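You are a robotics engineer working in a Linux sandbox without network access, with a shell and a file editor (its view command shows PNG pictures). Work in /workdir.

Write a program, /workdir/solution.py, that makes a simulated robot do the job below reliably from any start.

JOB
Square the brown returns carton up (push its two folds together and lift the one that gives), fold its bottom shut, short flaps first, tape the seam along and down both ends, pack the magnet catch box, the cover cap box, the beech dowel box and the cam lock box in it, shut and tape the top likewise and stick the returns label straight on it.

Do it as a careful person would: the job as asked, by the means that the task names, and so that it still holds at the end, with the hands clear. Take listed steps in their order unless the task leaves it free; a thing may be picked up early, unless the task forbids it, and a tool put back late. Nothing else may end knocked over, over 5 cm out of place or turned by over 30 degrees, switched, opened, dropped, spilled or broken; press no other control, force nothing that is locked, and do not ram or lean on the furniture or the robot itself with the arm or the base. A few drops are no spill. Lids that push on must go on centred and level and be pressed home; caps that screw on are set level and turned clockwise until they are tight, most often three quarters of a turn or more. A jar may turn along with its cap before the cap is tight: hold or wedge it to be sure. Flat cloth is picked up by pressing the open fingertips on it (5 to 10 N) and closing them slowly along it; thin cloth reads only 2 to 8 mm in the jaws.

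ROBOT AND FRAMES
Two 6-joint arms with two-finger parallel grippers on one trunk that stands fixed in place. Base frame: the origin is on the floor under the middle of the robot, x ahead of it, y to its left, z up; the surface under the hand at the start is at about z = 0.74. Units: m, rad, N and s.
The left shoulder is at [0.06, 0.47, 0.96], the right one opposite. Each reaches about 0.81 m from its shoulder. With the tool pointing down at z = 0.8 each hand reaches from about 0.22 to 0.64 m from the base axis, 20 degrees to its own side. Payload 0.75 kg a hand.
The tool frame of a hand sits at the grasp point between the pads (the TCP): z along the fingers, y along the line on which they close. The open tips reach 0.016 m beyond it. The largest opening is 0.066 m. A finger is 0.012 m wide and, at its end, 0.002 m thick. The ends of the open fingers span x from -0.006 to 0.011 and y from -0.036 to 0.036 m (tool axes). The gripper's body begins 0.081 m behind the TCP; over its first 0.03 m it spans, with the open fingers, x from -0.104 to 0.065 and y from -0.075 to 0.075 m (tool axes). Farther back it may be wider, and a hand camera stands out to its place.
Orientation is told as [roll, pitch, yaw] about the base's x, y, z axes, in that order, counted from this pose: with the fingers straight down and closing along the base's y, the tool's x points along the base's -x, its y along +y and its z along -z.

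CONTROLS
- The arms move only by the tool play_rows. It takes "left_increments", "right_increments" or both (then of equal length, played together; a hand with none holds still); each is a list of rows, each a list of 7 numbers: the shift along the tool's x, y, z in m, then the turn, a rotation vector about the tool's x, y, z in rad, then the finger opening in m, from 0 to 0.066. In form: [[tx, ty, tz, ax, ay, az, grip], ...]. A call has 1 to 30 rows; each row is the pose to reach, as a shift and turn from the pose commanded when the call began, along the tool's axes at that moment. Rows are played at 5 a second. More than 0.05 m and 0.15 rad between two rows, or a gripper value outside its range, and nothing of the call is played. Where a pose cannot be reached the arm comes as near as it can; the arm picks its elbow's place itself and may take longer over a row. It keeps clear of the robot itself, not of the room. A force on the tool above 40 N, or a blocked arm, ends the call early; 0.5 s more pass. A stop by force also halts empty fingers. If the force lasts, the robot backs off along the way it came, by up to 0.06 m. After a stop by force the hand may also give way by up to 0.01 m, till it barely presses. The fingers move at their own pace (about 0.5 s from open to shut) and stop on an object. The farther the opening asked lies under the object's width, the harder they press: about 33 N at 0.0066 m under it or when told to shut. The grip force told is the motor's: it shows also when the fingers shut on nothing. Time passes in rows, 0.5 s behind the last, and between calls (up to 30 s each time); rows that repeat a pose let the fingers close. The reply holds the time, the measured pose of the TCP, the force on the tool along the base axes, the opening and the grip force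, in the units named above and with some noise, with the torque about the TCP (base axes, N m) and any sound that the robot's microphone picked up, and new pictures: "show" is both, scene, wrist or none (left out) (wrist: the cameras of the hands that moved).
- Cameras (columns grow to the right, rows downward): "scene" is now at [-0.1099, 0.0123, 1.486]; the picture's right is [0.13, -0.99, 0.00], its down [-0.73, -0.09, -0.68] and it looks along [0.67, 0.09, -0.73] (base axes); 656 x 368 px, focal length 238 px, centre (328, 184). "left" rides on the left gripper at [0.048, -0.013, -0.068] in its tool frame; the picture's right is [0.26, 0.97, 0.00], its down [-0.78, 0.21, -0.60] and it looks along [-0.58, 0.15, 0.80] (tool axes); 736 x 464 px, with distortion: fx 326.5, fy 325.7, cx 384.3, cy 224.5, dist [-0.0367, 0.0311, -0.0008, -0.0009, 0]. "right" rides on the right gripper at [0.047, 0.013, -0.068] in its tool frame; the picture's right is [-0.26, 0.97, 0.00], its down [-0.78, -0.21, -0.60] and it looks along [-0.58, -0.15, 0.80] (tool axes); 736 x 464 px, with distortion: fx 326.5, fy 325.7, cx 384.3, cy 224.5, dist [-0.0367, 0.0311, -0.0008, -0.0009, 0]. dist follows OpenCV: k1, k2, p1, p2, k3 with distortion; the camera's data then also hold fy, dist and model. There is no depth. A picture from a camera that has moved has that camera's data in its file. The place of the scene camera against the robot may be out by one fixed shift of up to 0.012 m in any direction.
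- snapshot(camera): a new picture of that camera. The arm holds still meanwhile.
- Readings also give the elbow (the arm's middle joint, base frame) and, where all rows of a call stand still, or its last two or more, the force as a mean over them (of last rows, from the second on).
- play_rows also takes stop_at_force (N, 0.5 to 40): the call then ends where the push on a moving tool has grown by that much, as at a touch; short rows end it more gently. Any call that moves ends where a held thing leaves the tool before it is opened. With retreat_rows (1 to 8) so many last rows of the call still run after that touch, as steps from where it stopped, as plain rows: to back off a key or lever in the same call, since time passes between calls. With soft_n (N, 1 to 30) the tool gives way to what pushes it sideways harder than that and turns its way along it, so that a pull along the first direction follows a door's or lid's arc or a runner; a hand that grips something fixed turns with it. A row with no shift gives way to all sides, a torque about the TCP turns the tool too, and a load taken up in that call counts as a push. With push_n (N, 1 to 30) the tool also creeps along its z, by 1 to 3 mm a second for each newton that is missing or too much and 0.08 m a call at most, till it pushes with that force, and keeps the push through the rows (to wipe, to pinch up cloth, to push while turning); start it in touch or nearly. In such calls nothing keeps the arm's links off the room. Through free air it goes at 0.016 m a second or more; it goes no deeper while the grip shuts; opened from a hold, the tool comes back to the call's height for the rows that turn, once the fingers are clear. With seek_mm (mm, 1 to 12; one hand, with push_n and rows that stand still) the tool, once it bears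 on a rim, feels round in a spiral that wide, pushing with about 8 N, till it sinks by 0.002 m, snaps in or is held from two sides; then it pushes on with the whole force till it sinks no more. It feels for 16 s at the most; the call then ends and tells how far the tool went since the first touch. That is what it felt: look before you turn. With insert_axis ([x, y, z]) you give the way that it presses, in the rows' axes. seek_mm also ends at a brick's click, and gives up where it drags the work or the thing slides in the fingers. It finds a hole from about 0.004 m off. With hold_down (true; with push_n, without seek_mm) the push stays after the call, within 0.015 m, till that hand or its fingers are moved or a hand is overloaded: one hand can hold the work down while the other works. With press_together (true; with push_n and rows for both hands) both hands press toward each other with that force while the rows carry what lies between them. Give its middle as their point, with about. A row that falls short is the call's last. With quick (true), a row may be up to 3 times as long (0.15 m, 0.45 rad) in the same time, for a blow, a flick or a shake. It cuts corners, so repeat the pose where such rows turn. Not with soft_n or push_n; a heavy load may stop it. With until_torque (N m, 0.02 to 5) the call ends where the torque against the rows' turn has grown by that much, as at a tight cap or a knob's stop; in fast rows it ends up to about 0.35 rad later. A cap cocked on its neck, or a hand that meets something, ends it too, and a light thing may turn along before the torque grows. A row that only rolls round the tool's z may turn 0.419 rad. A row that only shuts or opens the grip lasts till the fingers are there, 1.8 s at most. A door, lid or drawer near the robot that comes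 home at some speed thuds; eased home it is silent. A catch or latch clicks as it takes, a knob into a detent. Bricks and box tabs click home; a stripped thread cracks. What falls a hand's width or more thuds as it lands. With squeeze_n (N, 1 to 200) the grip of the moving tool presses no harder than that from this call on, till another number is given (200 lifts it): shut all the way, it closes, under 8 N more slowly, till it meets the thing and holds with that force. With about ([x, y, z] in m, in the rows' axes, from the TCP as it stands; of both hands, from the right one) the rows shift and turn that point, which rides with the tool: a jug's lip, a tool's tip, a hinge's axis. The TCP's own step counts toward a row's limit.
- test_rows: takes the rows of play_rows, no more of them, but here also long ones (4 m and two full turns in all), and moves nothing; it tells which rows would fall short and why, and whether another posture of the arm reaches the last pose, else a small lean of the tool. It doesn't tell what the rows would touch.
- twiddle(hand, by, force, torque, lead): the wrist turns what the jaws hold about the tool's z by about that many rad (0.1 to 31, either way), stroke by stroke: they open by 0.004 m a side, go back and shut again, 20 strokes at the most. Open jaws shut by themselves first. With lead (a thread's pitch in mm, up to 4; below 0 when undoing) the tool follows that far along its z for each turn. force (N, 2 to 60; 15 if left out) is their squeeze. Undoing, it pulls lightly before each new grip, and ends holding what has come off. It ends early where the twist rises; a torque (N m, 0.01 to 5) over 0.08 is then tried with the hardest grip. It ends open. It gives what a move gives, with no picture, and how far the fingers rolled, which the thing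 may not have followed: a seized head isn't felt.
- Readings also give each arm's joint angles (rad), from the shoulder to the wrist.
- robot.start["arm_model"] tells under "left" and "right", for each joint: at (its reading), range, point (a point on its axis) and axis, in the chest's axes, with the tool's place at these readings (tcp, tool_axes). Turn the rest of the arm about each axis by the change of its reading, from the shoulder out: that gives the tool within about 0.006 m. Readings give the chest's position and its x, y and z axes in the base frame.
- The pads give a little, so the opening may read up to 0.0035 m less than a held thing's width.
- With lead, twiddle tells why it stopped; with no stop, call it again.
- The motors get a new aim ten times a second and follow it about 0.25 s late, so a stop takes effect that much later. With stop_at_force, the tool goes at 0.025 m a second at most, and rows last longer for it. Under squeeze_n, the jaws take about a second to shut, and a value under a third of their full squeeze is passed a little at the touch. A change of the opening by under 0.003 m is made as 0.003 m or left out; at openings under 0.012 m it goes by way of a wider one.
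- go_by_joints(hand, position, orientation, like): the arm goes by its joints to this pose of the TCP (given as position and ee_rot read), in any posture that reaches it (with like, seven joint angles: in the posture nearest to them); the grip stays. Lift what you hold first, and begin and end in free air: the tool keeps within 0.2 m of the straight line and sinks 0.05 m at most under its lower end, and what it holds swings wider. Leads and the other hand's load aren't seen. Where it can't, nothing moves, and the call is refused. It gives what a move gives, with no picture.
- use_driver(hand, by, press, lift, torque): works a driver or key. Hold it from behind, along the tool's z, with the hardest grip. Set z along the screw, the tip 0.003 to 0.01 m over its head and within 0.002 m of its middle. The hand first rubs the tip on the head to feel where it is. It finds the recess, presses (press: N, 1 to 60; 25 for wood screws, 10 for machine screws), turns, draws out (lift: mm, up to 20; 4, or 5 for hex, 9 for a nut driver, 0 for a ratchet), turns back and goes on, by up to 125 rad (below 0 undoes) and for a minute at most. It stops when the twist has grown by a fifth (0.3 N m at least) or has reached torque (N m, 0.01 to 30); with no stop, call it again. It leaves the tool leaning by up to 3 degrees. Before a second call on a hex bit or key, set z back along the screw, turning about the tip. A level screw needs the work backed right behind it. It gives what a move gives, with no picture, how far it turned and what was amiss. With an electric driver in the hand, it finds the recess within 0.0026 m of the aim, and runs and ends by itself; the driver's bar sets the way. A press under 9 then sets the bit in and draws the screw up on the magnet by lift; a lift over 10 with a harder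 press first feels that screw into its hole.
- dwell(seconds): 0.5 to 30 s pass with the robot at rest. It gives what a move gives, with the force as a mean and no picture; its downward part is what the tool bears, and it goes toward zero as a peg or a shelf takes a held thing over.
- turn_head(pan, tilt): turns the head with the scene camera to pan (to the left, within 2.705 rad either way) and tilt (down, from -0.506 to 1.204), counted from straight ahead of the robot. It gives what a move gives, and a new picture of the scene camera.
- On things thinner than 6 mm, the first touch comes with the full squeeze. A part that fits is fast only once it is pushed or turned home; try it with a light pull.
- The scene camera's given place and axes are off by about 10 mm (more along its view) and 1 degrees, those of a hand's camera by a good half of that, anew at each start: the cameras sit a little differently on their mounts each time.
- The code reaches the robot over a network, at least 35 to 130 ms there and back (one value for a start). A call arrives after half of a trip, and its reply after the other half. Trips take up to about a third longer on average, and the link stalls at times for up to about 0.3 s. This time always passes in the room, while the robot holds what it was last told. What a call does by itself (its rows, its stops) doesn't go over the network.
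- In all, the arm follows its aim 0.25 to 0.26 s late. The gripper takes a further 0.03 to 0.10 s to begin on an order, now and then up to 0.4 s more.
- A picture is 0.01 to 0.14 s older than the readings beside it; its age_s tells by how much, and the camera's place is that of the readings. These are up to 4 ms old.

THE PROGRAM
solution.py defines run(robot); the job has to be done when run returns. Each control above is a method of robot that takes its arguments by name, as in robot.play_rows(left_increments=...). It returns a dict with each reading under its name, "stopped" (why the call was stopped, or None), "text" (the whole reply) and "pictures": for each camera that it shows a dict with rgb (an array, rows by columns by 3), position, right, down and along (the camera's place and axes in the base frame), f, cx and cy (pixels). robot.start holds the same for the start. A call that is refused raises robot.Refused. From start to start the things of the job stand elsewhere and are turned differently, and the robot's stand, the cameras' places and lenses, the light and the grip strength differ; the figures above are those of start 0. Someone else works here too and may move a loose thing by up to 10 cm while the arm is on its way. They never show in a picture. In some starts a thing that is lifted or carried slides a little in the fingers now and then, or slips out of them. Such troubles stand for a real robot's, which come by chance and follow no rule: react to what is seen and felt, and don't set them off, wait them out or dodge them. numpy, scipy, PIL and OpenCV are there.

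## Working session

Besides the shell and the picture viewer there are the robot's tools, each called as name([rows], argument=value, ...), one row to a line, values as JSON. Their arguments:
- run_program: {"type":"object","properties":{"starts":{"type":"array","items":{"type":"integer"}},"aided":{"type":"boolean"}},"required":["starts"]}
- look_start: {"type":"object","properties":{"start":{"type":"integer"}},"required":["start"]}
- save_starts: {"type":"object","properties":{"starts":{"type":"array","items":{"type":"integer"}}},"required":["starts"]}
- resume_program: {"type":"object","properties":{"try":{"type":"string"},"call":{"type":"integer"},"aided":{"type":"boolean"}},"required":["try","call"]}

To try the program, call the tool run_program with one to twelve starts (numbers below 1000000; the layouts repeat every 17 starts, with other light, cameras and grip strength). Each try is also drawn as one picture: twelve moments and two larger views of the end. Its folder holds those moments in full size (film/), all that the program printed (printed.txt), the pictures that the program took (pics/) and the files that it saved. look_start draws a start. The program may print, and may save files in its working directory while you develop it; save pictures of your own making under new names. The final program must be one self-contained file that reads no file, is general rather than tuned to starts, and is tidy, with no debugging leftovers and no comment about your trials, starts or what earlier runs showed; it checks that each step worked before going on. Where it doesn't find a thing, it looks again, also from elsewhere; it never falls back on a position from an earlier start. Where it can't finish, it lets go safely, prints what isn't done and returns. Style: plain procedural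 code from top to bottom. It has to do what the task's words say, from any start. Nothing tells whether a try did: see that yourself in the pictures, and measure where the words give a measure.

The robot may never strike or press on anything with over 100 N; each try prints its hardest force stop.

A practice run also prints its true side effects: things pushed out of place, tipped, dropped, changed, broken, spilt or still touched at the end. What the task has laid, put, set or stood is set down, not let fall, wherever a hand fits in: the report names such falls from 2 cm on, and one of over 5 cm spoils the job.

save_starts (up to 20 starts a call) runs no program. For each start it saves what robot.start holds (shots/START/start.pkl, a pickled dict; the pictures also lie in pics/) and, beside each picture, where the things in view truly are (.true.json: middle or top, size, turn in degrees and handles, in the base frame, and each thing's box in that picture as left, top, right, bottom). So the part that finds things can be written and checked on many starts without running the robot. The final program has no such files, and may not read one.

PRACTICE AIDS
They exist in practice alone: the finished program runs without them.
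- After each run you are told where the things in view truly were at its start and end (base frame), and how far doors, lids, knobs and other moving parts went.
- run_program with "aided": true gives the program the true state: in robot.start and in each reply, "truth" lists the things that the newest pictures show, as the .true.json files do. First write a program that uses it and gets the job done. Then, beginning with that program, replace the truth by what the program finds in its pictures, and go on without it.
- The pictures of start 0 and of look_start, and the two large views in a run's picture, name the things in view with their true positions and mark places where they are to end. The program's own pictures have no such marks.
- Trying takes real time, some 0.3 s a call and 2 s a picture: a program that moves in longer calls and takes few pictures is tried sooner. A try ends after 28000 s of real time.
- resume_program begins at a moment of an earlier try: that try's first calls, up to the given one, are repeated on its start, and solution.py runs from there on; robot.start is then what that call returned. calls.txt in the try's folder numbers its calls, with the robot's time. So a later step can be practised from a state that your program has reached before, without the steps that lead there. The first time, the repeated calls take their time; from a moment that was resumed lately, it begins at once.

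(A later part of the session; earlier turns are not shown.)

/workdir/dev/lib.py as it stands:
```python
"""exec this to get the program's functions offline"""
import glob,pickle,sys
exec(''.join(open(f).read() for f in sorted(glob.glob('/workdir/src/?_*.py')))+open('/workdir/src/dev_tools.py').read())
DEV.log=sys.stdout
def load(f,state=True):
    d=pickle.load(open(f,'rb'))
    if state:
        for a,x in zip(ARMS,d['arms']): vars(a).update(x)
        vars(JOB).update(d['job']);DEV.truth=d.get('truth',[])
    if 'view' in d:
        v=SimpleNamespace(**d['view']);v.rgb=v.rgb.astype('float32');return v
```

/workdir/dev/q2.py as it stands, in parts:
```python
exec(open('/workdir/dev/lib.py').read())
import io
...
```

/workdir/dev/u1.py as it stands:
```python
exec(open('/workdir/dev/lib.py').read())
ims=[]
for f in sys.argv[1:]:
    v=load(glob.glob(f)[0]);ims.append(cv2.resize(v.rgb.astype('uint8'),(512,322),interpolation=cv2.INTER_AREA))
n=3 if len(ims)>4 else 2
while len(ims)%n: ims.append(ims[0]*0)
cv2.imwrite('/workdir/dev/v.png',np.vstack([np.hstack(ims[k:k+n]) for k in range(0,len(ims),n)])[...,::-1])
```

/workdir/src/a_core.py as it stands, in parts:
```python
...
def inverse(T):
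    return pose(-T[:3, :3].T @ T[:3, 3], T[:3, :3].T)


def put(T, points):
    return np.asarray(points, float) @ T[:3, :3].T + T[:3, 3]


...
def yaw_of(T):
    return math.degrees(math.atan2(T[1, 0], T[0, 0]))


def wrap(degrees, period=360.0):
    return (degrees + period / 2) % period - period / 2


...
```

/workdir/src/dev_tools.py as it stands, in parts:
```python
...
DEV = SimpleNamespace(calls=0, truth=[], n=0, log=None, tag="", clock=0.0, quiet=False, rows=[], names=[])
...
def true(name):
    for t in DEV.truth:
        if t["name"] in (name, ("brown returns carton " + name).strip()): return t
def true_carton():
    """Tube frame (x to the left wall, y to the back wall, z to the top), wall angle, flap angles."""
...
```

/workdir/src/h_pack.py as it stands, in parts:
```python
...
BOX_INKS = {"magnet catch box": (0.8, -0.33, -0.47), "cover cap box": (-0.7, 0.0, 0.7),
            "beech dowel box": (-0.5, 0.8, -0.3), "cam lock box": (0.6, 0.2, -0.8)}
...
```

View /workdir/dev/v.png

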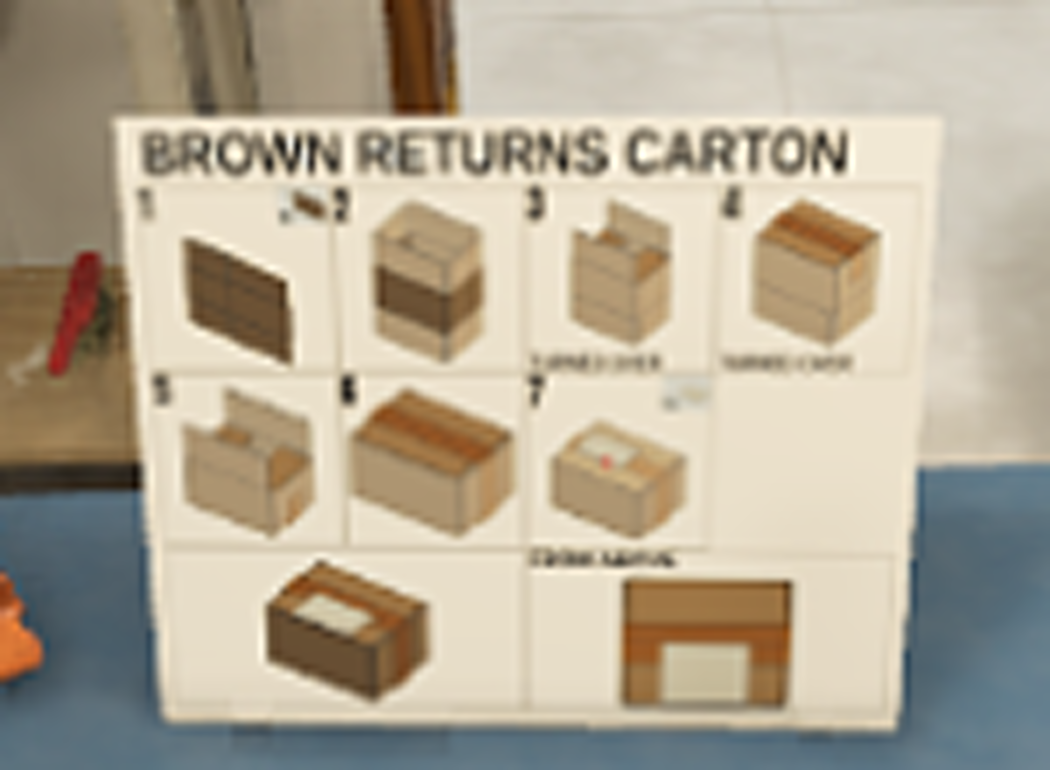

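```bash
cd /workdir && for s in 120 124 125 131 132 133 134 135; do echo "## $s"; awk '/^== close_up/{p=1} /^== tape_shut2/{p=0} p' runs/088_start$s/log.txt | grep -v "^ *\[\|route\|ready\|PLACE" | cut -c1-190 | head -40; done | head -150; cat src/dev_tools.py | head -80
```

```text
## 120
== close_up_boxes call 564 t=1118 real 1577
  v125s_close_up_boxes t=1118 K[0.375 0.005 0.792] x[-0.60 0.80 0.00] z[0.00 0.00 1.00] phi=87.5 bb=90 bt=-38 ft=-37 lb=90
    carton r0 (0.381 -0.002 126.1) skew -2.1 flaps [-38 -37 -0 0] share 0.93 ERR [6.3 -6.8] -0.7 skew -2.5
   closing up right 0.73
    566 l p[0.269 0.420 1.059] e[-1.3 0.2 -1.3] r[0.3 0.1 -0.1] f[6 -2 3] w52.0 q[0.2 -0.7 2.2 0.0 1.4 -0.2]
    568 r p[0.342 0.051 0.940] e[-0.9 -0.8 -0.4] r[-0.1 0.0 0.2] f[-10 -14 -4] w65.6 q[0.9 0.8 0.7 0.5 1.5 -1.2]
    569 r p[0.341 0.055 0.793] e[-0.2 0.6 1.0] r[0.0 -0.3 0.3] f[3 3 3] w65.6 q[0.9 0.9 1.0 0.5 1.1 -1.4]
    570 r p[0.346 0.048 0.780] e[-0.8 1.8 3.9] r[0.5 -0.0 0.0] f[9 13 -3] w65.6 q[0.9 0.9 1.0 0.6 1.1 -1.4]
  v126r_closed t=1134 
    572 r p[0.344 0.050 0.939] e[1.8 -1.4 -0.5] r[-0.2 -0.4 -0.0] f[-3 -5 -4] w65.6 q[0.9 0.8 0.7 0.5 1.5 -1.2]
    573 r p[0.270 -0.421 1.059] e[0.4 -0.6 -0.9] r[-0.2 0.0 0.1] f[4 -1 6] w65.6 q[0.1 -0.7 2.2 0.2 1.3 -0.2]
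  v127s_close_up_boxes t=1142 K[0.375 0.005 0.792] x[-0.60 0.80 -0.00] z[0.00 0.00 1.00] phi=87.5 bt=-38
    carton r0 (0.381 -0.002 126.2) skew -2.2 flaps [-38 -37 -0 0] share 0.94 ERR [6.2 -6.4] -0.7 skew -2.5
   closing up left 0.85
    576 l p[0.420 -0.054 0.939] e[0.3 1.0 -0.9] r[0.1 0.3 0.2] f[-7 11 -1] w66.0 q[1.0 0.7 0.9 -0.1 1.1 0.0]
    577 l p[0.422 -0.056 0.791] e[0.0 1.7 -0.7] r[0.4 -0.1 0.3] f[1 -1 4] w66.0 q[1.0 0.9 1.1 -0.1 0.8 0.1]
    578 l p[0.417 -0.051 0.781] e[1.1 -1.3 4.8] r[-0.2 -0.1 0.3] f[7 -10 -2] w66.0 q[1.0 0.9 1.2 -0.1 0.7 0.1]
  v128l_closed t=1152 
    580 l p[0.418 -0.056 0.941] e[-2.2 -1.2 1.2] r[-0.1 0.1 -0.5] f[-0 0 -5] w66.0 q[1.0 0.7 0.9 -0.1 1.1 0.0]
    581 l p[0.271 0.419 1.058] e[1.4 -0.6 -1.6] r[0.2 0.0 -0.2] f[4 -3 2] w66.0 q[0.2 -0.7 2.2 0.0 1.4 -0.2]
== fold_shut2 call 582 t=1159 real 1615
  v129s_fold_shut2 t=1159 K[0.375 0.005 0.792] x[-0.60 0.80 -0.00] z[0.00 0.00 1.00] phi=87.5 bt=-38
    board 0.97 [0.402 0.336] 81 [0.393, 0.341, 0.744] -98.0
   places slide the carton 0.92
    584 l p[0.382 0.129 0.819] e[1.9 0.3 1.2] r[0.0 -0.3 -0.0] f[-5 3 3] w66.0 q[0.4 0.6 2.0 1.3 0.9 -2.4]
    585 r p[0.382 -0.133 0.818] e[-0.4 0.3 0.2] r[0.1 -0.4 0.1] f[-6 -4 2] w65.6 q[0.6 0.4 2.1 1.4 0.5 -1.9]
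  v130s_fold_shut2 t=1173 K[0.375 0.005 0.792] x[-0.60 0.80 0.00] z[0.00 -0.00 1.00] phi=87.5 bt=-38 ft=-37 lb=90 rb=90
    carton r0 (0.381 -0.001 126.1) skew -2.1 flaps [-38 -37 -0 0] share 0.96 ERR [6.0 -6.3] -0.7 skew -2.5
    587 l p[0.377 0.105 0.818] e[0.7 1.4 0.8] r[0.1 -0.6 -0.1] f[-7 8 4] w66.0 q[0.5 0.6 1.9 1.4 0.9 -2.3]
    587 r p[0.386 -0.111 0.816] e[-0.1 -2.5 -1.1] r[-0.2 -0.3 0.1] f[-6 -6 2] w65.6 q[0.6 0.4 2.0 1.3 0.5 -1.8]
    588 l p[0.377 0.104 0.818] e[0.5 0.6 0.1] r[0.2 -0.5 -0.1] f[-3 9 3] w66.0 q[0.5 0.6 1.9 1.4 0.9 -2.3]
    588 r p[0.387 -0.110 0.816] e[1.3 -2.0 -1.1] r[-0.5 -0.7 0.4] f[-7 -13 2] w66.0 q[0.6 0.4 2.0 1.3 0.5 -1.8]
    589 l p[0.352 0.091 0.819] e[0.8 -1.6 1.6] r[-0.2 -0.3 -0.4] f[5 0 -6] w66.0 q[0.6 0.5 2.1 1.8 0.7 -2.5]
    589 r p[0.406 -0.109 0.819] e[-3.1 2.7 1.7] r[-0.0 -0.5 0.7] f[-8 -5 2] w66.0 q[0.5 0.5 1.8 1.1 0.7 -1.8]
    590 l p[0.348 0.090 0.820] e[1.9 -0.3 2.7] r[-0.3 -0.5 -0.0] f[7 -0 -5] w66.0 q[0.7 0.5 2.2 1.9 0.7 -2.6]
    590 r p[0.410 -0.108 0.819] e[-3.9 2.7 1.3] r[0.2 -0.3 0.5] f[-9 -6 3] w66.0 q[0.5 0.5 1.8 1.1 0.8 -1.8]
    591 l p[0.347 0.089 0.820] e[0.7 -0.6 2.6] r[-0.2 -0.6 0.1] f[5 -3 -5] w66.0 q[0.7 0.5 2.2 1.9 0.7 -2.6]
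    591 r p[0.414 -0.112 0.818] e[0.2 -0.4 0.2] r[0.2 -0.3 0.6] f[-9 -5 2] w66.0 q[0.5 0.6 1.7 1.1 0.8 -1.8]
    592 l p[0.343 0.115 0.826] e[-0.5 0.2 -1.0] r[0.1 -0.2 -0.3] f[4 -3 -6] w66.0 q[0.6 0.4 2.2 1.8 0.7 -2.6]
    592 r p[0.418 -0.135 0.828] e[1.3 1.2 0.6] r[-0.3 -0.4 0.3] f[-1 -1 -4] w65.6 q[0.5 0.5 1.8 1.0 0.8 -1.8]
## 124
== close_up_boxes call 642 t=1146 real 1620
  v132s_close_up_boxes t=1146 K[0.377 -0.006 0.792] x[-0.58 0.81 0.00] z[0.00 -0.00 1.00] phi=88.5 bb=90 bt=-38 ft=-38 lb=90
    carton r0 (0.381 0.000 125.1) skew -1.5 flaps [-41 -39 -2 -1] share 0.97 ERR [3.2 6.3] -0.5 skew -1.5
   closing up right 0.7
    644 l p[0.270 0.420 1.060] e[-0.1 -0.1 -0.1] r[0.2 0.3 -0.3] f[5 -1 3] w52.2 q[0.2 -0.7 2.2 0.1 1.4 -0.2]
    646 r p[0.343 0.052 0.941] e[0.3 -1.9 0.9] r[-0.2 -0.2 0.0] f[-10 -13 -2] w65.9 q[0.9 0.8 0.7 0.4 1.5 -1.2]
    647 r p[0.341 0.057 0.793] e[0.4 0.3 1.0] r[-0.1 -0.2 0.2] f[1 2 3] w65.9 q[0.9 0.9 1.0 0.4 1.1 -1.4]
    648 r p[0.345 0.054 0.783] e[-1.5 4.8 6.5] r[0.8 -0.2 -0.2] f[8 12 -1] w65.9 q[0.9 0.9 1.0 0.5 1.1 -1.4]
  v133r_closed t=1162 
    650 r p[0.344 0.051 0.932] e[1.5 -3.0 -7.6] r[-0.7 0.0 -0.2] f[-1 -2 -4] w65.9 q[0.9 0.8 0.7 0.4 1.5 -1.2]
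    651 r p[0.270 -0.420 1.058] e[-0.4 0.5 -1.5] r[-0.3 0.3 0.1] f[4 2 4] w65.9 q[0.2 -0.7 2.2 0.0 1.4 -0.2]
  v134s_close_up_boxes t=1169 K[0.377 -0.006 0.792] x[-0.58 0.81 -0.00] z[0.00 0.00 1.00] phi=88.5 bt=-38
    carton r0 (0.381 0.001 124.8) skew -1.7 flaps [-41 -39 -2 -1] share 0.97 ERR [4.1 7.0] -0.8 skew -1.5
   closing up left 0.85
    654 l p[0.420 -0.054 0.940] e[0.6 -0.4 -0.1] r[0.1 -0.1 0.1] f[-9 14 -3] w65.9 q[1.0 0.7 0.9 0.1 1.1 -0.0]
    655 l p[0.419 -0.056 0.792] e[-1.4 0.0 -0.2] r[-0.1 -0.0 -0.1] f[2 -3 1] w65.9 q[1.0 0.9 1.1 0.1 0.7 -0.0]
    656 l p[0.415 -0.050 0.779] e[-0.2 -2.2 2.9] r[-0.2 -0.2 -0.4] f[9 -13 -2] w65.9 q[1.0 0.9 1.2 0.1 0.7 -0.0]
  v135l_closed t=1179 
    658 l p[0.417 -0.052 0.938] e[-1.8 0.8 -2.5] r[0.2 0.3 0.0] f[-0 1 -6] w65.9 q[1.0 0.7 0.9 0.1 1.1 -0.0]
    659 l p[0.269 0.419 1.059] e[-0.6 -1.2 -0.9] r[-0.2 0.3 -0.2] f[6 -3 3] w65.9 q[0.2 -0.7 2.2 0.1 1.4 -0.2]
== fold_shut2 call 660 t=1186 real 1664
   places slide the carton 0.76
    661 l p[0.385 0.132 0.820] e[1.3 0.9 2.2] r[0.2 -0.3 0.2] f[-6 3 3] w65.9 q[0.4 0.6 1.9 1.4 1.0 -2.4]
    662 r p[0.380 -0.131 0.818] e[0.4 -0.6 0.3] r[0.1 -0.5 0.2] f[-5 -4 3] w65.9 q[0.6 0.4 2.1 1.3 0.5 -1.9]
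  v136s_fold_shut2 t=1195 K[0.378 -0.006 0.792] x[-0.58 0.81 0.00] z[0.00 0.00 1.00] phi=88.5 bt=-38 ft=-38 lb=90 rb=90
    carton r0 (0.381 0.001 124.9) skew -1.4 flaps [-41 -39 -2 -1] share 0.97 ERR [3.7 7.2] -0.7 skew -1.5
    664 l p[0.381 0.108 0.818] e[2.1 1.7 0.9] r[0.2 -0.5 0.0] f[-8 8 4] w65.9 q[0.5 0.6 1.9 1.4 0.9 -2.4]
    664 r p[0.385 -0.108 0.818] e[1.3 -2.1 0.7] r[-0.2 -0.2 0.3] f[-4 -7 2] w65.9 q[0.6 0.4 2.0 1.2 0.5 -1.8]
    665 l p[0.381 0.108 0.818] e[2.1 1.5 0.7] r[0.3 -0.7 -0.1] f[-8 11 5] w65.9 q[0.5 0.6 1.9 1.4 0.9 -2.4]
    665 r p[0.386 -0.107 0.818] e[2.3 -1.2 0.6] r[-0.3 -0.5 0.2] f[-4 -10 1] w65.9 q[0.6 0.4 2.0 1.2 0.5 -1.8]
    666 l p[0.351 0.059 0.817] e[-1.0 -1.5 0.0] r[0.3 -0.3 -0.5] f[6 -2 -6] w65.9 q[0.7 0.5 2.0 1.9 0.7 -2.5]
    666 r p[0.407 -0.141 0.821] e[-2.3 2.8 3.2] r[0.1 -0.2 0.5] f[-7 -5 2] w65.9 q[0.5 0.5 1.9 1.0 0.8 -1.9]
    667 l p[0.345 0.049 0.818] e[-1.0 -1.5 0.5] r[-0.2 -0.3 -0.5] f[6 -2 -7] w65.9 q[0.7 0.5 2.1 2.0 0.6 -2.5]
    667 r p[0.412 -0.148 0.820] e[-1.8 2.8 2.6] r[-0.0 -0.4 0.4] f[-7 -3 1] w65.9 q[0.5 0.5 1.8 1.0 0.8 -1.9]
    668 l p[0.346 0.049 0.818] e[-0.7 -0.9 1.0] r[0.1 -0.4 -0.3] f[4 -5 -4] w65.9 q[0.7 0.5 2.1 2.0 0.6 -2.5]
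    668 r p[0.414 -0.151 0.818] e[0.4 -0.2 0.6] r[-0.1 -0.3 0.5] f[-6 -2 2] w65.9 q[0.5 0.5 1.8 1.0 0.8 -1.9]
    669 l p[0.344 0.075 0.826] e[0.6 0.1 -1.0] r[0.1 -0.2 -0.2] f[5 -4 -6] w65.9 q[0.7 0.5 2.1 2.0 0.7 -2.5]
    669 r p[0.417 -0.176 0.826] e[0.6 -0.4 -1.7] r[-0.3 0.0 0.1] f[-1 -0 -5] w65.9 q[0.4 0.5 1.9 0.9 0.9 -2.0]
    670 l p[0.270 0.421 1.059] e[-0.1 1.3 -0.9] r[0.2 0.4 0.5] f[1 1 -5] w65.9 q[0.1 -0.7 2.2 0.1 1.4 -0.2]
    672 r p[0.270 -0.420 1.059] e[-0.1 -0.3 -0.5] r[-0.3 0.3 -0.0] f[6 1 4] w65.9 q[0.2 -0.7 2.2 0.0 1.4 -0.2]
## 125
== close_up_boxes call 522 t=948 real 1296
  v123s_close_up_boxes t=948 K[0.377 0.006 0.792] x[-0.61 0.80 0.00] z[0.00 -0.00 1.00] phi=87.8 bb=90 bt=-39 ft=-38 lb=90
    carton r0 (0.378 0.008 126.9) skew -2.2 flaps [-39 -38 -1 -2] share 0.85 ERR [1.0 1.9] -0.3 skew -2.2
   closing up right 0.55
    524 l p[0.271 0.420 1.059] e[0.6 0.1 -0.7] r[0.2 0.2 -0.1] f[5 -2 3] w52.0 q[0.2 -0.7 2.2 -0.0 1.3 -0.2]
    526 r p[0.337 0.059 0.941] e[-1.0 -1.5 1.2] r[-0.3 -0.1 0.1] f[-9 -12 -3] w65.8 q[0.9 0.9 0.6 0.4 1.6 -1.3]
    527 r p[0.336 0.063 0.793] e[-0.4 -0.1 0.9] r[0.3 -0.2 0.1] f[2 3 2] w65.8 q[0.9 1.0 0.9 0.5 1.2 -1.4]
    528 r p[0.341 0.058 0.781] e[-1.5 3.1 5.1] r[0.6 -0.4 0.0] f[9 14 -1] w65.8 q[0.9 1.0 0.9 0.5 1.1 -1.5]
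  v124r_closed t=964 
    530 r p[0.340 0.060 0.940] e[2.1 -0.5 0.5] r[-0.2 -0.4 -0.1] f[-12 -16 -4] w65.8 q[0.9 0.9 0.6 0.4 1.6 -1.2]
    531 r p[0.271 -0.420 1.059] e[1.3 0.0 -0.6] r[-0.2 0.2 0.1] f[5 2 5] w65.8 q[0.2 -0.7 2.2 0.0 1.4 -0.2]
  v125s_close_up_boxes t=972 K[0.376 0.006 0.792] x[-0.60 0.80 -0.00] z[0.00 0.00 1.00] phi=87.8 bt=-39 ft=-38
    carton r0 (0.378 0.008 126.9) skew -2.2 flaps [-39 -39 -1 -2] share 0.84 ERR [1.2 1.9] -0.3 skew -2.2
   closing up left 0.91
    534 l p[0.419 -0.044 0.942] e[1.7 1.1 1.7] r[-0.1 -0.1 0.3] f[-7 11 -2] w66.0 q[1.0 0.7 1.0 -0.1 1.1 0.0]
    535 l p[0.420 -0.046 0.794] e[0.5 0.9 1.6] r[0.4 -0.0 -0.0] f[2 -1 3] w66.0 q[1.0 0.9 1.1 -0.1 0.7 0.1]
    536 l p[0.414 -0.040 0.780] e[1.0 -0.9 4.3] r[-0.2 -0.5 -0.1] f[8 -12 -2] w66.0 q[1.0 0.9 1.2 -0.1 0.6 0.1]
  v126l_closed t=982 
    538 l p[0.415 -0.047 0.939] e[-1.8 -1.8 -0.7] r[-0.1 0.2 -0.4] f[1 -0 -5] w66.0 q[1.0 0.7 0.9 -0.1 1.1 0.0]
    539 l p[0.270 0.420 1.058] e[0.5 0.1 -1.8] r[0.3 0.4 -0.3] f[5 -2 4] w66.0 q[0.2 -0.7 2.2 -0.0 1.3 -0.2]
== fold_shut2 call 540 t=988 real 1342
   places slide the carton 1.0
    541 l p[0.375 0.140 0.818] e[0.0 1.7 0.6] r[0.3 -0.6 0.1] f[-6 4 3] w66.0 q[0.5 0.5 2.0 1.4 0.9 -2.4]
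    542 r p[0.381 -0.123 0.819] e[0.8 -0.3 1.2] r[-0.2 -0.4 0.1] f[-6 -5 3] w65.8 q[0.5 0.5 2.1 1.8 0.7 -2.5]
  v127s_fold_shut2 t=998 K[0.376 0.006 0.792] x[-0.60 0.80 -0.00] z[0.00 0.00 1.00] phi=87.8 bt=-39 ft=-38 lb=90 rb=90
    carton r0 (0.378 0.008 127.0) skew -1.8 flaps [-40 -39 -1 -2] share 0.87 ERR [1.2 1.9] -0.2 skew -2.2
    544 l p[0.373 0.114 0.818] e[1.7 0.4 0.7] r[0.3 -0.3 0.1] f[-6 6 4] w66.0 q[0.5 0.6 2.0 1.4 0.9 -2.4]
    544 r p[0.385 -0.098 0.819] e[0.2 -0.7 1.4] r[-0.3 -0.5 -0.1] f[-6 -7 4] w66.0 q[0.6 0.5 2.1 1.8 0.7 -2.4]
    545 l p[0.373 0.113 0.818] e[1.3 -0.3 0.6] r[0.3 -0.6 -0.2] f[-7 9 3] w66.0 q[0.5 0.6 2.0 1.4 0.9 -2.4]
    545 r p[0.385 -0.098 0.818] e[1.1 -0.0 0.7] r[-0.3 -0.4 -0.2] f[-6 -10 3] w66.0 q[0.6 0.5 2.1 1.8 0.7 -2.4]
    546 l p[0.358 0.063 0.817] e[-2.8 -0.7 -0.6] r[0.2 -0.2 -0.7] f[-5 7 3] w66.0 q[0.7 0.6 2.0 1.6 0.7 -2.4]
    546 r p[0.398 -0.142 0.820] e[-0.2 2.0 2.6] r[-0.0 -0.1 0.0] f[-6 -4 3] w66.0 q[0.4 0.5 2.0 1.5 0.8 -2.4]
    547 l p[0.358 0.051 0.819] e[-0.7 -1.9 1.3] r[-0.0 -0.6 -0.7] f[-6 10 3] w66.0 q[0.7 0.6 2.0 1.7 0.7 -2.4]
    547 r p[0.401 -0.152 0.820] e[0.2 1.3 2.5] r[0.1 -0.2 -0.1] f[-5 -4 2] w66.0 q[0.4 0.5 2.0 1.5 0.9 -2.4]
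    548 l p[0.359 0.051 0.819] e[0.1 -2.7 1.5] r[-0.0 -0.6 -0.4] f[-3 4 3] w66.0 q[0.7 0.6 2.0 1.7 0.7 -2.4]
    548 r p[0.402 -0.153 0.819] e[1.2 -0.1 1.3] r[0.1 0.0 0.0] f[-5 -2 3] w66.0 q[0.4 0.5 2.0 1.5 0.9 -2.4]
    549 l p[0.359 0.079 0.825] e[-0.0 0.5 -1.9] r[0.3 0.1 0.1] f[5 -5 -5] w66.0 q[0.6 0.5 2.0 1.6 0.7 -2.4]
    549 r p[0.401 -0.178 0.827] e[0.2 0.3 -0.9] r[-0.3 -0.3 0.0] f[6 4 -5] w65.8 q[0.3 0.5 2.1 1.4 0.9 -2.4]
    550 l p[0.269 0.420 1.057] e[-0.5 0.3 -3.0] r[0.2 0.8 -0.1] f[4 -2 1] w66.0 q[0.2 -0.7 2.2 0.0 1.3 -0.2]
    552 r p[0.270 -0.420 1.058] e[0.5 0.5 -1.8] r[0.0 0.4 -0.0] f[5 1 4] w65.8 q[0.2 -0.7 2.2 0.1 1.4 -0.2]
## 131
== close_up_boxes call 564 t=1176 real 1754
  v131s_close_up_boxes t=1176 K[0.383 -0.002 0.792] x[-0.60 0.80 0.00] z[0.00 0.00 1.00] phi=88.6 bb=90 bt=-37 ft=-36 lb=90
    carton r0 (0.380 0.005 126.5) skew -1.0 flaps [-37 -38 -1 2] share 0.86 ERR [-2.9 6.2] -0.1 skew -1.4
   closing up right 0.6
    566 l p[0.272 0.420 1.058] e[1.7 -0.2 -1.5] r[0.3 0.5 -0.4] f[4 -1 2] w52.1 q[0.2 -0.7 2.2 0.1 1.3 -0.1]
    568 r p[0.339 0.057 0.940] e[-1.4 -0.3 0.4] r[-0.3 -0.3 0.1] f[-8 -13 -3] w65.8 q[0.9 0.9 0.6 0.4 1.5 -1.3]
    569 r p[0.339 0.059 0.792] e[-0.1 -1.1 0.0] r[-0.3 -0.2 -0.0] f[2 2 3] w65.8 q[0.9 1.0 0.9 0.4 1.1 -1.4]
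    570 r p[0.343 0.052 0.777] e[-1.9 0.2 1.3] r[0.2 0.1 0.2] f[9 14 -4] w65.8 q[0.9 1.0 1.0 0.4 1.1 -1.5]
  v132r_closed t=1192 
    572 r p[0.342 0.057 0.940] e[0.9 -0.8 -0.1] r[-0.1 -0.4 -0.0] f[-9 -12 -4] w65.8 q[0.9 0.9 0.6 0.4 1.5 -1.3]
    573 r p[0.270 -0.421 1.059] e[-0.1 -0.5 -1.0] r[-0.0 0.1 0.1] f[5 2 4] w65.8 q[0.2 -0.7 2.2 0.0 1.3 -0.2]
  v133s_close_up_boxes t=1200 K[0.383 -0.001 0.792] x[-0.60 0.80 -0.00] z[0.00 0.00 1.00] phi=88.6 bt=-37
    carton r0 (0.380 0.005 126.5) skew -1.1 flaps [-37 -38 -1 2] share 0.89 ERR [-2.8 6.1] -0.1 skew -1.4
   closing up left 0.91
    576 l p[0.420 -0.049 0.942] e[0.3 -0.4 1.6] r[-0.2 -0.2 0.2] f[-6 10 -2] w66.0 q[1.0 0.7 0.9 0.0 1.0 0.1]
    577 l p[0.421 -0.050 0.793] e[-0.5 0.7 0.9] r[0.3 0.0 0.0] f[1 -1 2] w66.0 q[1.0 0.9 1.1 0.0 0.7 0.1]
    578 l p[0.416 -0.044 0.780] e[1.0 -1.0 3.5] r[-0.4 -0.3 0.2] f[10 -11 -2] w66.0 q[1.0 0.9 1.2 0.0 0.6 0.1]
  v134l_closed t=1210 
    580 l p[0.419 -0.048 0.940] e[-0.6 0.3 -0.2] r[0.2 0.1 -0.0] f[2 -2 -4] w66.0 q[1.0 0.7 0.9 0.0 1.0 0.1]
    581 l p[0.270 0.419 1.059] e[-0.4 -0.9 -1.2] r[0.1 0.3 -0.3] f[4 -1 3] w66.0 q[0.2 -0.7 2.2 0.1 1.3 -0.1]
== fold_shut2 call 582 t=1218 real 1801
   places slide the carton 0.99
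    583 l p[0.379 0.135 0.819] e[1.0 0.3 1.2] r[0.2 -0.4 -0.4] f[-5 4 4] w66.0 q[0.4 0.5 2.0 1.4 0.9 -2.3]
    584 r p[0.383 -0.127 0.819] e[0.9 -0.3 1.2] r[-0.2 -0.5 0.0] f[-4 -3 3] w65.8 q[0.6 0.4 2.0 1.2 0.5 -1.9]
  v135s_fold_shut2 t=1226 K[0.383 -0.001 0.792] x[-0.60 0.80 -0.00] z[0.00 0.00 1.00] phi=88.6 bt=-37 ft=-36 lb=90 rb=90
    carton r0 (0.380 0.005 126.4) skew -1.3 flaps [-37 -37 -1 2] share 0.89 ERR [-3.0 6.3] -0.2 skew -1.4

# ---------------------------------------------------------------- development only
import pickle, time, base64, zlib, traceback
DEV = SimpleNamespace(calls=0, truth=[], n=0, log=None, tag="", clock=0.0, quiet=False, rows=[], names=[])
def log(*a):
    if DEV.log is None: DEV.log = open("log.txt", "w")
    print(*a, file=DEV.log, flush=True)
class Counted:
    def __init__(s, robot): s._r = robot
    def __getattr__(s, name):
        a = getattr(s._r, name)
        if name in ("start", "Refused"): return a
        def call(**kw):
            r = a(**kw)
            DEV.calls += 1
            if isinstance(r, dict):
                if r.get("truth") and name == "snapshot": DEV.truth = r["truth"]
                DEV.clock = r.get("clock", DEV.clock)
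            return r
        return call
def fmt(v, k=1, d=1): return "[" + " ".join("%.*f" % (d, x * k) for x in v) + "]"
def trace(arms, reply):
    extra = [l for l in reply["text"].split("\n") if l and "joints allow" not in l and not l.startswith(("left_", "right_", "clock", "chest", "head", "stops so", "truth", "pictures"))]
    for arm in arms:
        e = twist_of(pose(-arm.goal[:3, 3]) @ arm.pose @ inverse(pose((0, 0, 0), arm.goal[:3, :3])))
        log("    %d %s p%s e%s r%s f%s w%.1f q%s" % (DEV.calls, arm.name[0], fmt(put(arm.pose, TIP * Z), 1, 3), fmt(e[:3], 1000), fmt(np.degrees(e[3:])), fmt(arm.force, 1, 0), arm.width * 1000, fmt(arm.q, 1, 1)))
        c = postures_as_read(arm, arm.sent) if postures(arm, pose(arm.error[6:9]) @ arm.sent) else arm.q
        DEV.rows.append((DEV.calls, arm.name, arm.q, arm.aim, c, arm.force, arm.torque, arm.drag.copy(), arm.push.copy(), arm.load))
    if extra or reply["stopped"]: log("    !!", reply["stopped"], "|".join(extra)[:300])
def angles(tr):
    K, phi, flaps = true_carton()
    where = "" if K is None else "K%s x%s z%s" % (fmt(K[:3, 3], 1, 3), fmt(K[:3, 0], 1, 2), fmt(K[:3, 2], 1, 2))
    return "%s phi=%.1f " % (where, phi) + " ".join("%s=%.0f" % kv for kv in sorted(flaps.items()) if abs(kv[1]) > 1.5)
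def keep(view, name):
    DEV.n += 1
    file = "v%03d%s_%s" % (DEV.n, name[0], DEV.tag)
    with open(file + ".pkl", "wb") as f:
        v = dict(vars(view)); v["rgb"] = view.rgb.astype(np.uint8)
        pickle.dump({"view": v, "name": DEV.tag, "calls": DEV.calls, "truth": DEV.truth, "arms": [dict(vars(a)) for a in ARMS], "job": {k: x for k, x in vars(JOB).items() if k != "robot"}}, f)
    log(" ", file, "t=%.0f" % DEV.clock, angles(DEV.truth) if name == "scene" else "")
def peek(tag, arm=None):
    old, DEV.tag = DEV.tag, tag
    v = look(arm); DEV.tag = old
    return v
def true(name):
    for t in DEV.truth:
        if t["name"] in (name, ("brown returns carton " + name).strip()): return t
def true_carton():
    """Tube frame (x to the left wall, y to the back wall, z to the top), wall angle, flap angles."""
    w = true("left wall") or true("right wall")
    phi = w["now"] if w else (180 - true("back wall")["now"] if true("back wall") else 90)
    s = vec(-math.cos(math.radians(phi)), math.sin(math.radians(phi)), 0); n = vec(s[1], -s[0], 0)
    mid = {"front": (-0.075 * s, -Y, 0.0505), "back": (0.075 * s, Y, 0.0505), "left": (0.105 * X, n, 0.047), "right": (-0.105 * X, -n, 0.047)}
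    A, B, flaps = [], [], {}
    for k, (c, out, h) in mid.items():
        t = true("" if k == "front" else k + " wall")
        if t and "centre" in t: A.append(c + 0.002 * out); B.append(t["centre"])
        for e, sg in (("top", 1), ("bottom", -1)):
            t = true("%s %s flap" % (k, e))
            if t:
                p = c + 0.002 * out + sg * h * Z; f = math.radians(t["now"]); flaps[k[0] + e[0]] = t["now"]
                A += [p, p + 0.038 * (sg * math.cos(f) * Z - math.sin(f) * out)]; B += [t["pivot"], t["centre"]]
    if len(A) < 4: return None, phi, flaps
    A, B = np.array(A), np.array(B, float)
    u, _, vt = np.linalg.svd((B - B.mean(0)).T @ (A - A.mean(0))); R = u @ np.diag([1, 1, np.linalg.det(u @ vt)]) @ vt
    return pose(B.mean(0) - R @ A.mean(0), R), phi, flaps
def true_flat():
    K, phi, _ = true_carton()
    c = put(K, 0.075 * vec(math.cos(math.radians(phi)), -math.sin(math.radians(phi)), 0))
    return on_table(c[0], c[1], yaw_of(K) - 90)
def checkpoint(name):
    DEV.tag = name
    log("==", name, "call", DEV.calls, "t=%.0f" % DEV.clock, "real %.0f" % (time.time() - DEV.t0))
    with open("ck_%s.pkl" % name, "wb") as f:
        pickle.dump({"name": name, "truth": DEV.truth, "calls": DEV.calls, "arms": [dict(vars(a)) for a in ARMS], "job": {k: v for k, v in vars(JOB).items() if k != "robot"}}, f)
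def dev_run(robot, steps):
    DEV.t0 = time.time()
    robot = Counted(robot)
    names = [s.__name__ + "2" * (s in steps[:k]) for k, s in enumerate(steps)]
    steps = list(zip(steps, names))
```

```bash
cd /workdir && for s in 120 124 125 131 132 133 134 135; do echo "## $s"; awk '/^== fold_shut2/{p=1} /^== tape_shut2/{p=0} p' runs/088_start$s/log.txt | grep -B2 -A6 "s_bent" | grep "bent\|v[0-9]*s_\| [lr] p" | awk '/bent/{print prev2; print prev1; print; n=1; next} /v[0-9]*s_/{ if(n){print; n=0}} {prev2=prev1; prev1=$0}' | sed 's/K\[.*phi=[0-9.]*//; s/ r\[[^]]*\]//; s/ w[0-9.]* q.*//; s/  */ /g' | head -6; done
```

```text
## 120
 654 l p[0.317 0.045 0.801] e[3.1 -2.9 3.6] f[-2 4 2]
 654 r p[0.448 -0.062 0.798] e[-6.3 6.8 0.5] f[-0 5 3]
 v142s_bent t=1314 bb=90 fb=90 ft=-37 lb=90 lt=155 rb=90 rt=156
 v143s_fold_shut2 t=1333 bt=-30 ft=-37
 674 l p[0.408 0.020 0.846] e[-0.1 2.8 4.2] f[-4 10 22]
 674 r p[0.362 -0.038 0.847] e[1.1 0.6 4.9] f[-3 -7 21]
## 124
 700 l p[0.322 0.004 0.810] e[10.1 -6.3 12.7] f[2 -0 6]
 700 r p[0.446 -0.097 0.801] e[-6.6 8.5 3.7] f[-2 5 8]
 v141s_bent t=1261 bt=-30 ft=-38 lb=90 lt=136 rb=90 rt=156
 v142s_fold_shut2 t=1280 bt=-30 rt=93
 736 l p[0.323 0.019 0.802] e[2.8 -2.7 5.1] f[-3 5 1]
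 736 r p[0.453 -0.093 0.801] e[-4.9 6.3 4.0] f[-2 2 6]
## 125
 566 l p[0.322 0.012 0.802] e[3.6 -3.3 5.0] f[-1 4 2]
 566 r p[0.443 -0.108 0.802] e[-3.5 6.2 4.5] f[0 5 6]
 v130s_bent t=1037 bb=90 fb=90 lb=90 lt=155 rb=90 rt=156
 v131s_fold_shut2 t=1056 bt=-39 rt=93
 586 l p[0.409 -0.022 0.849] e[-0.4 1.2 6.5] f[-1 9 22]
 586 r p[0.358 -0.076 0.847] e[0.7 -0.7 4.9] f[-7 -10 22]
## 131
 608 l p[0.321 0.014 0.802] e[2.8 -3.1 4.6] f[-3 6 2]
 608 r p[0.442 -0.105 0.801] e[-5.4 6.7 3.7] f[-2 4 6]
 v138s_bent t=1266 bb=90 fb=90 lb=90 lt=154 rb=90 rt=156
 v139s_fold_shut2 t=1286 bt=-29 rt=93
 628 l p[0.404 -0.023 0.844] e[-4.1 -1.3 1.8] f[-1 6 22]
 628 r p[0.357 -0.074 0.846] e[0.2 0.3 4.3] f[-5 -9 20]
## 132
 573 l p[0.320 0.010 0.801] e[3.9 -3.1 4.2] f[-3 5 0]
 573 r p[0.443 -0.107 0.802] e[-3.8 6.4 4.5] f[-3 3 6]
 v127s_bent t=1078 bb=90 fb=90 lb=90 lt=155 rb=90 rt=156
 v128s_fold_shut2 t=1096 bt=-40 rt=93
 593 l p[0.403 -0.024 0.846] e[-3.5 -1.0 3.7] f[-3 7 22]
 593 r p[0.357 -0.075 0.848] e[1.4 0.8 6.2] f[-4 -10 21]
## 133
 871 l p[0.325 0.012 0.803] e[3.2 -2.9 6.2] f[-3 7 3]
 871 r p[0.447 -0.106 0.802] e[-4.6 7.4 5.2] f[-1 4 6]
 v181s_bent t=1615 bb=90 fb=90 lb=90 lt=154 rb=90 rt=155
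 v182s_fold_shut2 t=1634 bt=-38 rt=93
 891 l p[0.410 -0.024 0.846] e[-4.8 -1.7 3.8] f[-6 7 21]
 891 r p[0.364 -0.074 0.848] e[0.7 1.8 6.2] f[-4 -7 21]
## 134
 662 l p[0.294 -0.040 0.801] e[3.4 -2.4 4.1] f[-4 7 1]
 662 r p[0.392 -0.180 0.802] e[-4.4 6.8 4.6] f[-5 3 9]
 v139s_bent t=1345 bb=90 ft=-36 lb=90 lt=155 rb=90 rt=156
 v140s_fold_shut2 t=1364 bb=90 bt=-29 lt=92 rb=90 rt=93
 682 l p[0.370 -0.091 0.844] e[-3.3 0.1 1.8] f[-2 7 22]
 682 r p[0.313 -0.133 0.847] e[-0.7 0.6 5.0] f[-10 -5 27]
## 135
 588 l p[0.327 0.013 0.810] e[9.2 -6.4 13.0] f[2 0 5]
 588 r p[0.440 -0.101 0.801] e[-6.6 8.4 4.3] f[-2 4 5]
 v134s_bent t=1102 fb=90 ft=-36 lb=90 lt=136 rb=90 rt=156
 v135s_fold_shut2 t=1121 bt=-40 rt=93
 624 l p[0.337 0.028 0.810] e[7.7 -7.1 12.8] f[2 -2 4]
 624 r p[0.445 -0.091 0.803] e[-6.6 8.5 5.7] f[-6 -1 7]
```

```bash
cd /workdir && python3 dev/u1.py 'runs/088_start124/v135l*' 'runs/088_start124/v133r*' 'runs/088_start135/v*l_closed*' 'runs/088_start135/v*r_closed*' 'runs/088_start125/v*l_closed*' 'runs/088_start125/v*r_closed*'
```

```text
(no output)
```

View /workdir/dev/v.png

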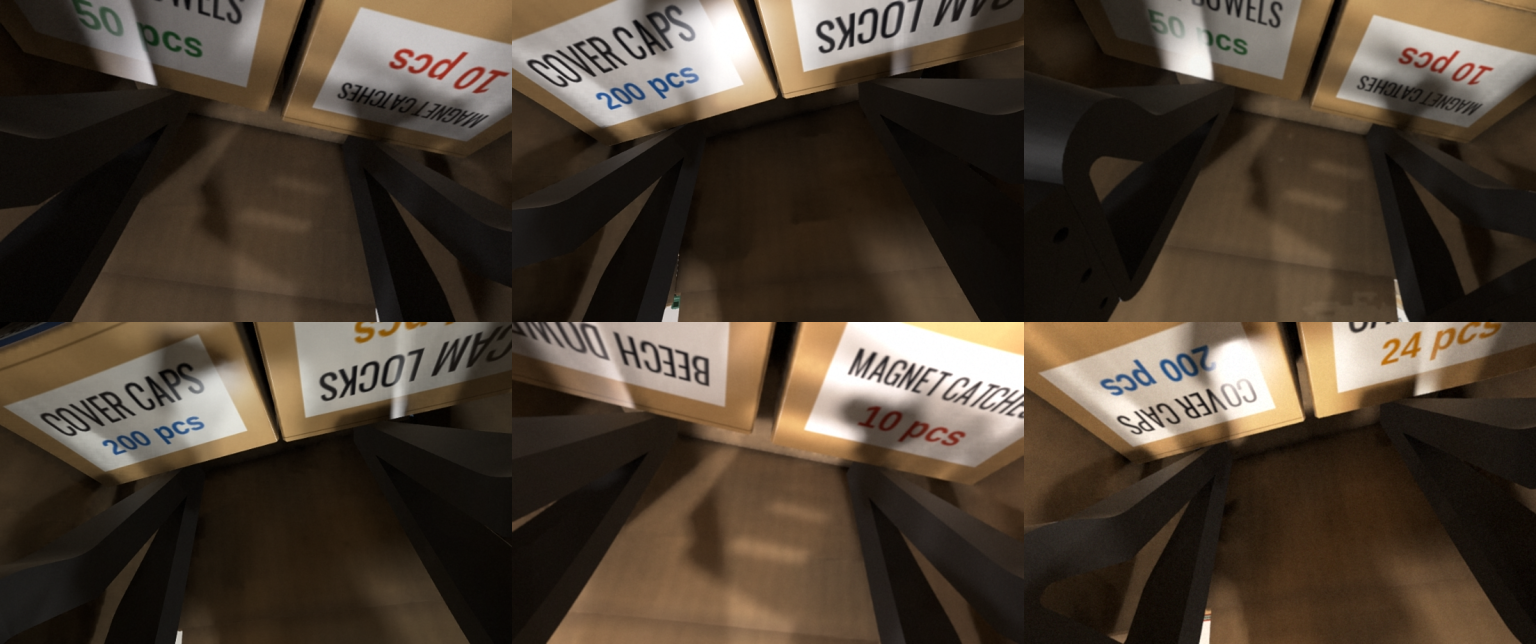

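```bash
cd /workdir && cat dev/lib.py | head -30; cat > /tmp/q.py <<'EOF'
exec(open('/workdir/dev/lib.py').read())
import pickle
for s in (120,124,125,131,132,133,134,135):
    fs=sorted(glob.glob('/workdir/runs/088_start%d/v*'%s))
    k=[i for i,f in enumerate(fs) if 'close_up' in f or 'closed' in f]
    k2=[i for i,f in enumerate(fs) if i>k[-1] and 's_bent' in f][0]
    for i in (k[0],k[2],k[-1]+1,k2-1):
        d=pickle.load(open(fs[i],'rb'));DEV.truth=d['truth']
        K,phi,fl=true_carton()
        out=[]
        for n in BOX_INKS:
            t=true(n)
            if t and K is not None:
                c=put(inverse(K),t['centre']); yaw=wrap(t['yaw']-yaw_of(K)-90,180)
                out.append('%5.1f/%3.0f'%(1000*c[0],yaw))
            else: out.append('   -    ')
        print(s,fs[i].split('/')[-1][:16].ljust(16),*out)
EOF
python3 /tmp/q.py
```

```text
"""exec this to get the program's functions offline"""
import glob,pickle,sys
exec(''.join(open(f).read() for f in sorted(glob.glob('/workdir/src/?_*.py')))+open('/workdir/src/dev_tools.py').read())
DEV.log=sys.stdout
def load(f,state=True):
    d=pickle.load(open(f,'rb'))
    if state:
        for a,x in zip(ARMS,d['arms']): vars(a).update(x)
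        vars(JOB).update(d['job']);DEV.truth=d.get('truth',[])
    if 'view' in d:
        v=SimpleNamespace(**d['view']);v.rgb=v.rgb.astype('float32');return v
120 v125s_close_up_b -34.4/  0  29.0/  2 -34.1/  1  31.5/  0
120 v127s_close_up_b -34.1/  0  20.7/  0 -33.7/  1  20.5/  0
120 v129s_fold_shut2 -25.9/  0  25.5/  0 -26.0/  1  23.2/  1
120 v141s_fold_shut2 -26.4/  0  25.6/  0 -27.1/  0  22.0/  0
124 v132s_close_up_b -32.8/ -2  36.4/  5 -27.7/ -2  34.7/  0
124 v134s_close_up_b -32.6/ -2  26.6/  2 -27.5/ -2  27.1/ -2
124 v136s_fold_shut2 -23.0/  2  27.8/  2 -21.9/ -2  28.4/ -2
124 v140s_fold_shut2 -22.4/  2  28.2/  2 -21.2/ -1  29.2/ -1
125 v123s_close_up_b -32.8/  1  29.2/  2 -29.1/ -0  33.1/ -0
125 v125s_close_up_b -32.9/  1  23.3/  1 -29.2/ -0  24.4/ -0
125 v127s_fold_shut2 -23.7/  2  26.9/  2 -22.8/ -0  27.2/ -0
125 v129s_fold_shut2 -23.9/  2  26.3/  2 -23.5/  0  26.7/  0
131 v131s_close_up_b -32.6/  1  31.6/  2 -34.0/  0  28.2/  0
131 v133s_close_up_b -32.7/  1  19.9/ -3 -34.0/  0  19.0/ -1
131 v135s_fold_shut2 -26.9/  0  24.9/  0 -26.2/  0  21.8/  0
131 v137s_fold_shut2 -27.0/  1  25.3/  1 -27.1/  0  21.7/  0
132 v120s_close_up_b -26.9/  0  35.6/  2 -34.7/ -1  31.9/  0
132 v122s_close_up_b -26.9/  0  24.3/  2 -34.7/ -1  24.8/  0
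132 v124s_fold_shut2 -23.3/  1  26.4/  1 -23.5/  0  26.2/  0
132 v126s_fold_shut2 -24.1/  1  26.2/  1 -23.8/ -0  26.5/ -0
133 v174s_close_up_b -31.8/ -1  28.8/  3 -33.5/  1  30.7/  0
133 v176s_close_up_b -31.7/ -1  21.1/ -1 -33.3/  1  21.7/ -1
133 v178s_fold_shut2 -25.5/  0  25.1/  0 -26.4/  0  22.8/  0
133 v180s_fold_shut2 -25.4/  1  26.3/  1 -27.9/ -0  22.3/ -0
134 v122s_close_up_b -31.4/ -3  27.0/  3 -29.4/  1  32.0/ -0
134 v124s_close_up_b -31.4/ -3  22.6/  2 -29.4/  1  22.6/  1
134 v126s_fold_shut2 -25.0/ -1  26.2/ -1 -25.2/  1  24.8/  1
134 v138s_fold_shut2 -24.5/ -2  26.5/ -2 -24.2/  0  26.0/  0
135 v127s_close_up_b -33.1/ -3  27.1/  3 -28.6/ -1  36.1/ -2
135 v129s_close_up_b -33.1/ -3  25.5/  2 -28.5/ -1  26.2/ -1
135 v131s_fold_shut2 -23.2/  1  27.6/  1 -20.5/ -1  29.1/ -1
135 v133s_fold_shut2 -23.3/  1  27.6/  1 -21.2/ -1  29.0/ -1
```

```bash
cd /workdir; for s in 124 135; do awk '/^== fold_shut2/{p=1} /^== tape_shut2/{p=0} p' runs/088_start$s/log.txt | grep "v[0-9]*s_\|carton r0\|reached\|TROUBLE" | sed 's/K\[.*phi=[0-9.]*//; s/share.*//; s/  */ /g' | tail -22 | cut -c1-130; done
```

```text
 v140s_fold_shut2 t=1250 bt=-30 ft=-38 lb=90 rb=90
 carton r0 (0.381 -0.047 140.8) skew -1.2 flaps [-40 -35 -2 -1] 
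 v141s_bent t=1261 bt=-30 ft=-38 lb=90 lt=136 rb=90 rt=156
 v142s_fold_shut2 t=1280 bt=-30 rt=93
 carton r0 (0.380 -0.045 140.1) skew -1.3 flaps [-40 -31 87 90] 
 v143s_fold_shut2 t=1290 bt=-30 ft=-38 lb=90 lt=81 rb=90 rt=93
 carton r0 (0.380 -0.045 140.1) skew -1.5 flaps [-40 -31 87 90] 
 TROUBLE stopped in row 2 (right hand): the force on the tool passed its limit at 40 N (the readings are from after the stop); the
 v144s_fold_shut2 t=1314 bt=5 rt=93
 carton r0 (0.389 -0.039 138.6) skew -1.6 flaps [-3 4 85 90] 
 v145s_fold_shut2 t=1322 bt=5 ft=-2 lb=90 lt=81 rb=90 rt=93
 carton r0 (0.389 -0.039 138.6) skew -1.6 flaps [-3 4 85 90] 
 v146s_bent t=1332 bt=5 ft=-2 lb=90 lt=155 rb=90 rt=156
 v147s_fold_shut2 t=1351 bt=5 rt=95
 carton r0 (0.389 -0.038 138.4) skew -1.8 flaps [-3 4 87 90] 
 v148s_fold_shut2 t=1361 bt=5 ft=-2 lb=90 lt=93 rb=90 rt=95
 carton r0 (0.389 -0.037 138.3) skew -1.5 flaps [-3 4 87 90] 
 v149s_bent t=1370 bt=90 ft=90 lb=90 lt=93 rb=90 rt=95
 v150s_fold_shut2 t=1389 bt=52 rt=95
 carton r0 (0.389 -0.037 138.3) skew -2.0 flaps [50 51 86 90] 
 reached 86
 reached 83
 v133s_fold_shut2 t=1092 bt=-40 ft=-37 lb=90 rb=90
 carton r0 (0.381 -0.045 135.2) skew -2.3 flaps [-45 -42 -2 0] 
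 v134s_bent t=1102 fb=90 ft=-36 lb=90 lt=136 rb=90 rt=156
 v135s_fold_shut2 t=1121 bt=-40 rt=93
 carton r0 (0.381 -0.042 134.8) skew -2.6 flaps [-40 -43 86 90] 
 v136s_fold_shut2 t=1132 bt=-40 fb=90 ft=-36 lt=81 rb=90 rt=93
 carton r0 (0.381 -0.042 134.7) skew -2.7 flaps [-40 -43 86 90] 
 TROUBLE stopped in row 2 (right hand): the force on the tool passed its limit at 40 N (the readings are from after the stop); the
 v137s_fold_shut2 t=1155 bt=5 rt=93
 carton r0 (0.390 -0.032 132.3) skew -2.4 flaps [-10 -26 83 90] 
 v138s_fold_shut2 t=1164 bt=5 ft=-7 lb=90 lt=81 rb=90 rt=93
 carton r0 (0.391 -0.033 132.7) skew -2.0 flaps [-10 -26 83 90] 
 v139s_bent t=1175 fb=90 ft=-7 lb=90 lt=137 rb=90 rt=156
 v140s_fold_shut2 t=1194 bt=5 rt=94
 carton r0 (0.388 -0.029 132.2) skew -2.5 flaps [-10 5 87 90] 
 v141s_fold_shut2 t=1204 bt=5 fb=90 ft=-7 lt=83 rb=90 rt=94
 carton r0 (0.387 -0.028 132.1) skew -2.3 flaps [-10 5 87 90] 
 v142s_bent t=1214 bt=90 fb=90 ft=71 lb=90 lt=91 rb=90 rt=94
 v143s_fold_shut2 t=1233 bt=53 rt=94
 carton r0 (0.379 -0.036 131.6) skew -2.6 flaps [49 50 86 90] 
 reached 59
 reached 84
```

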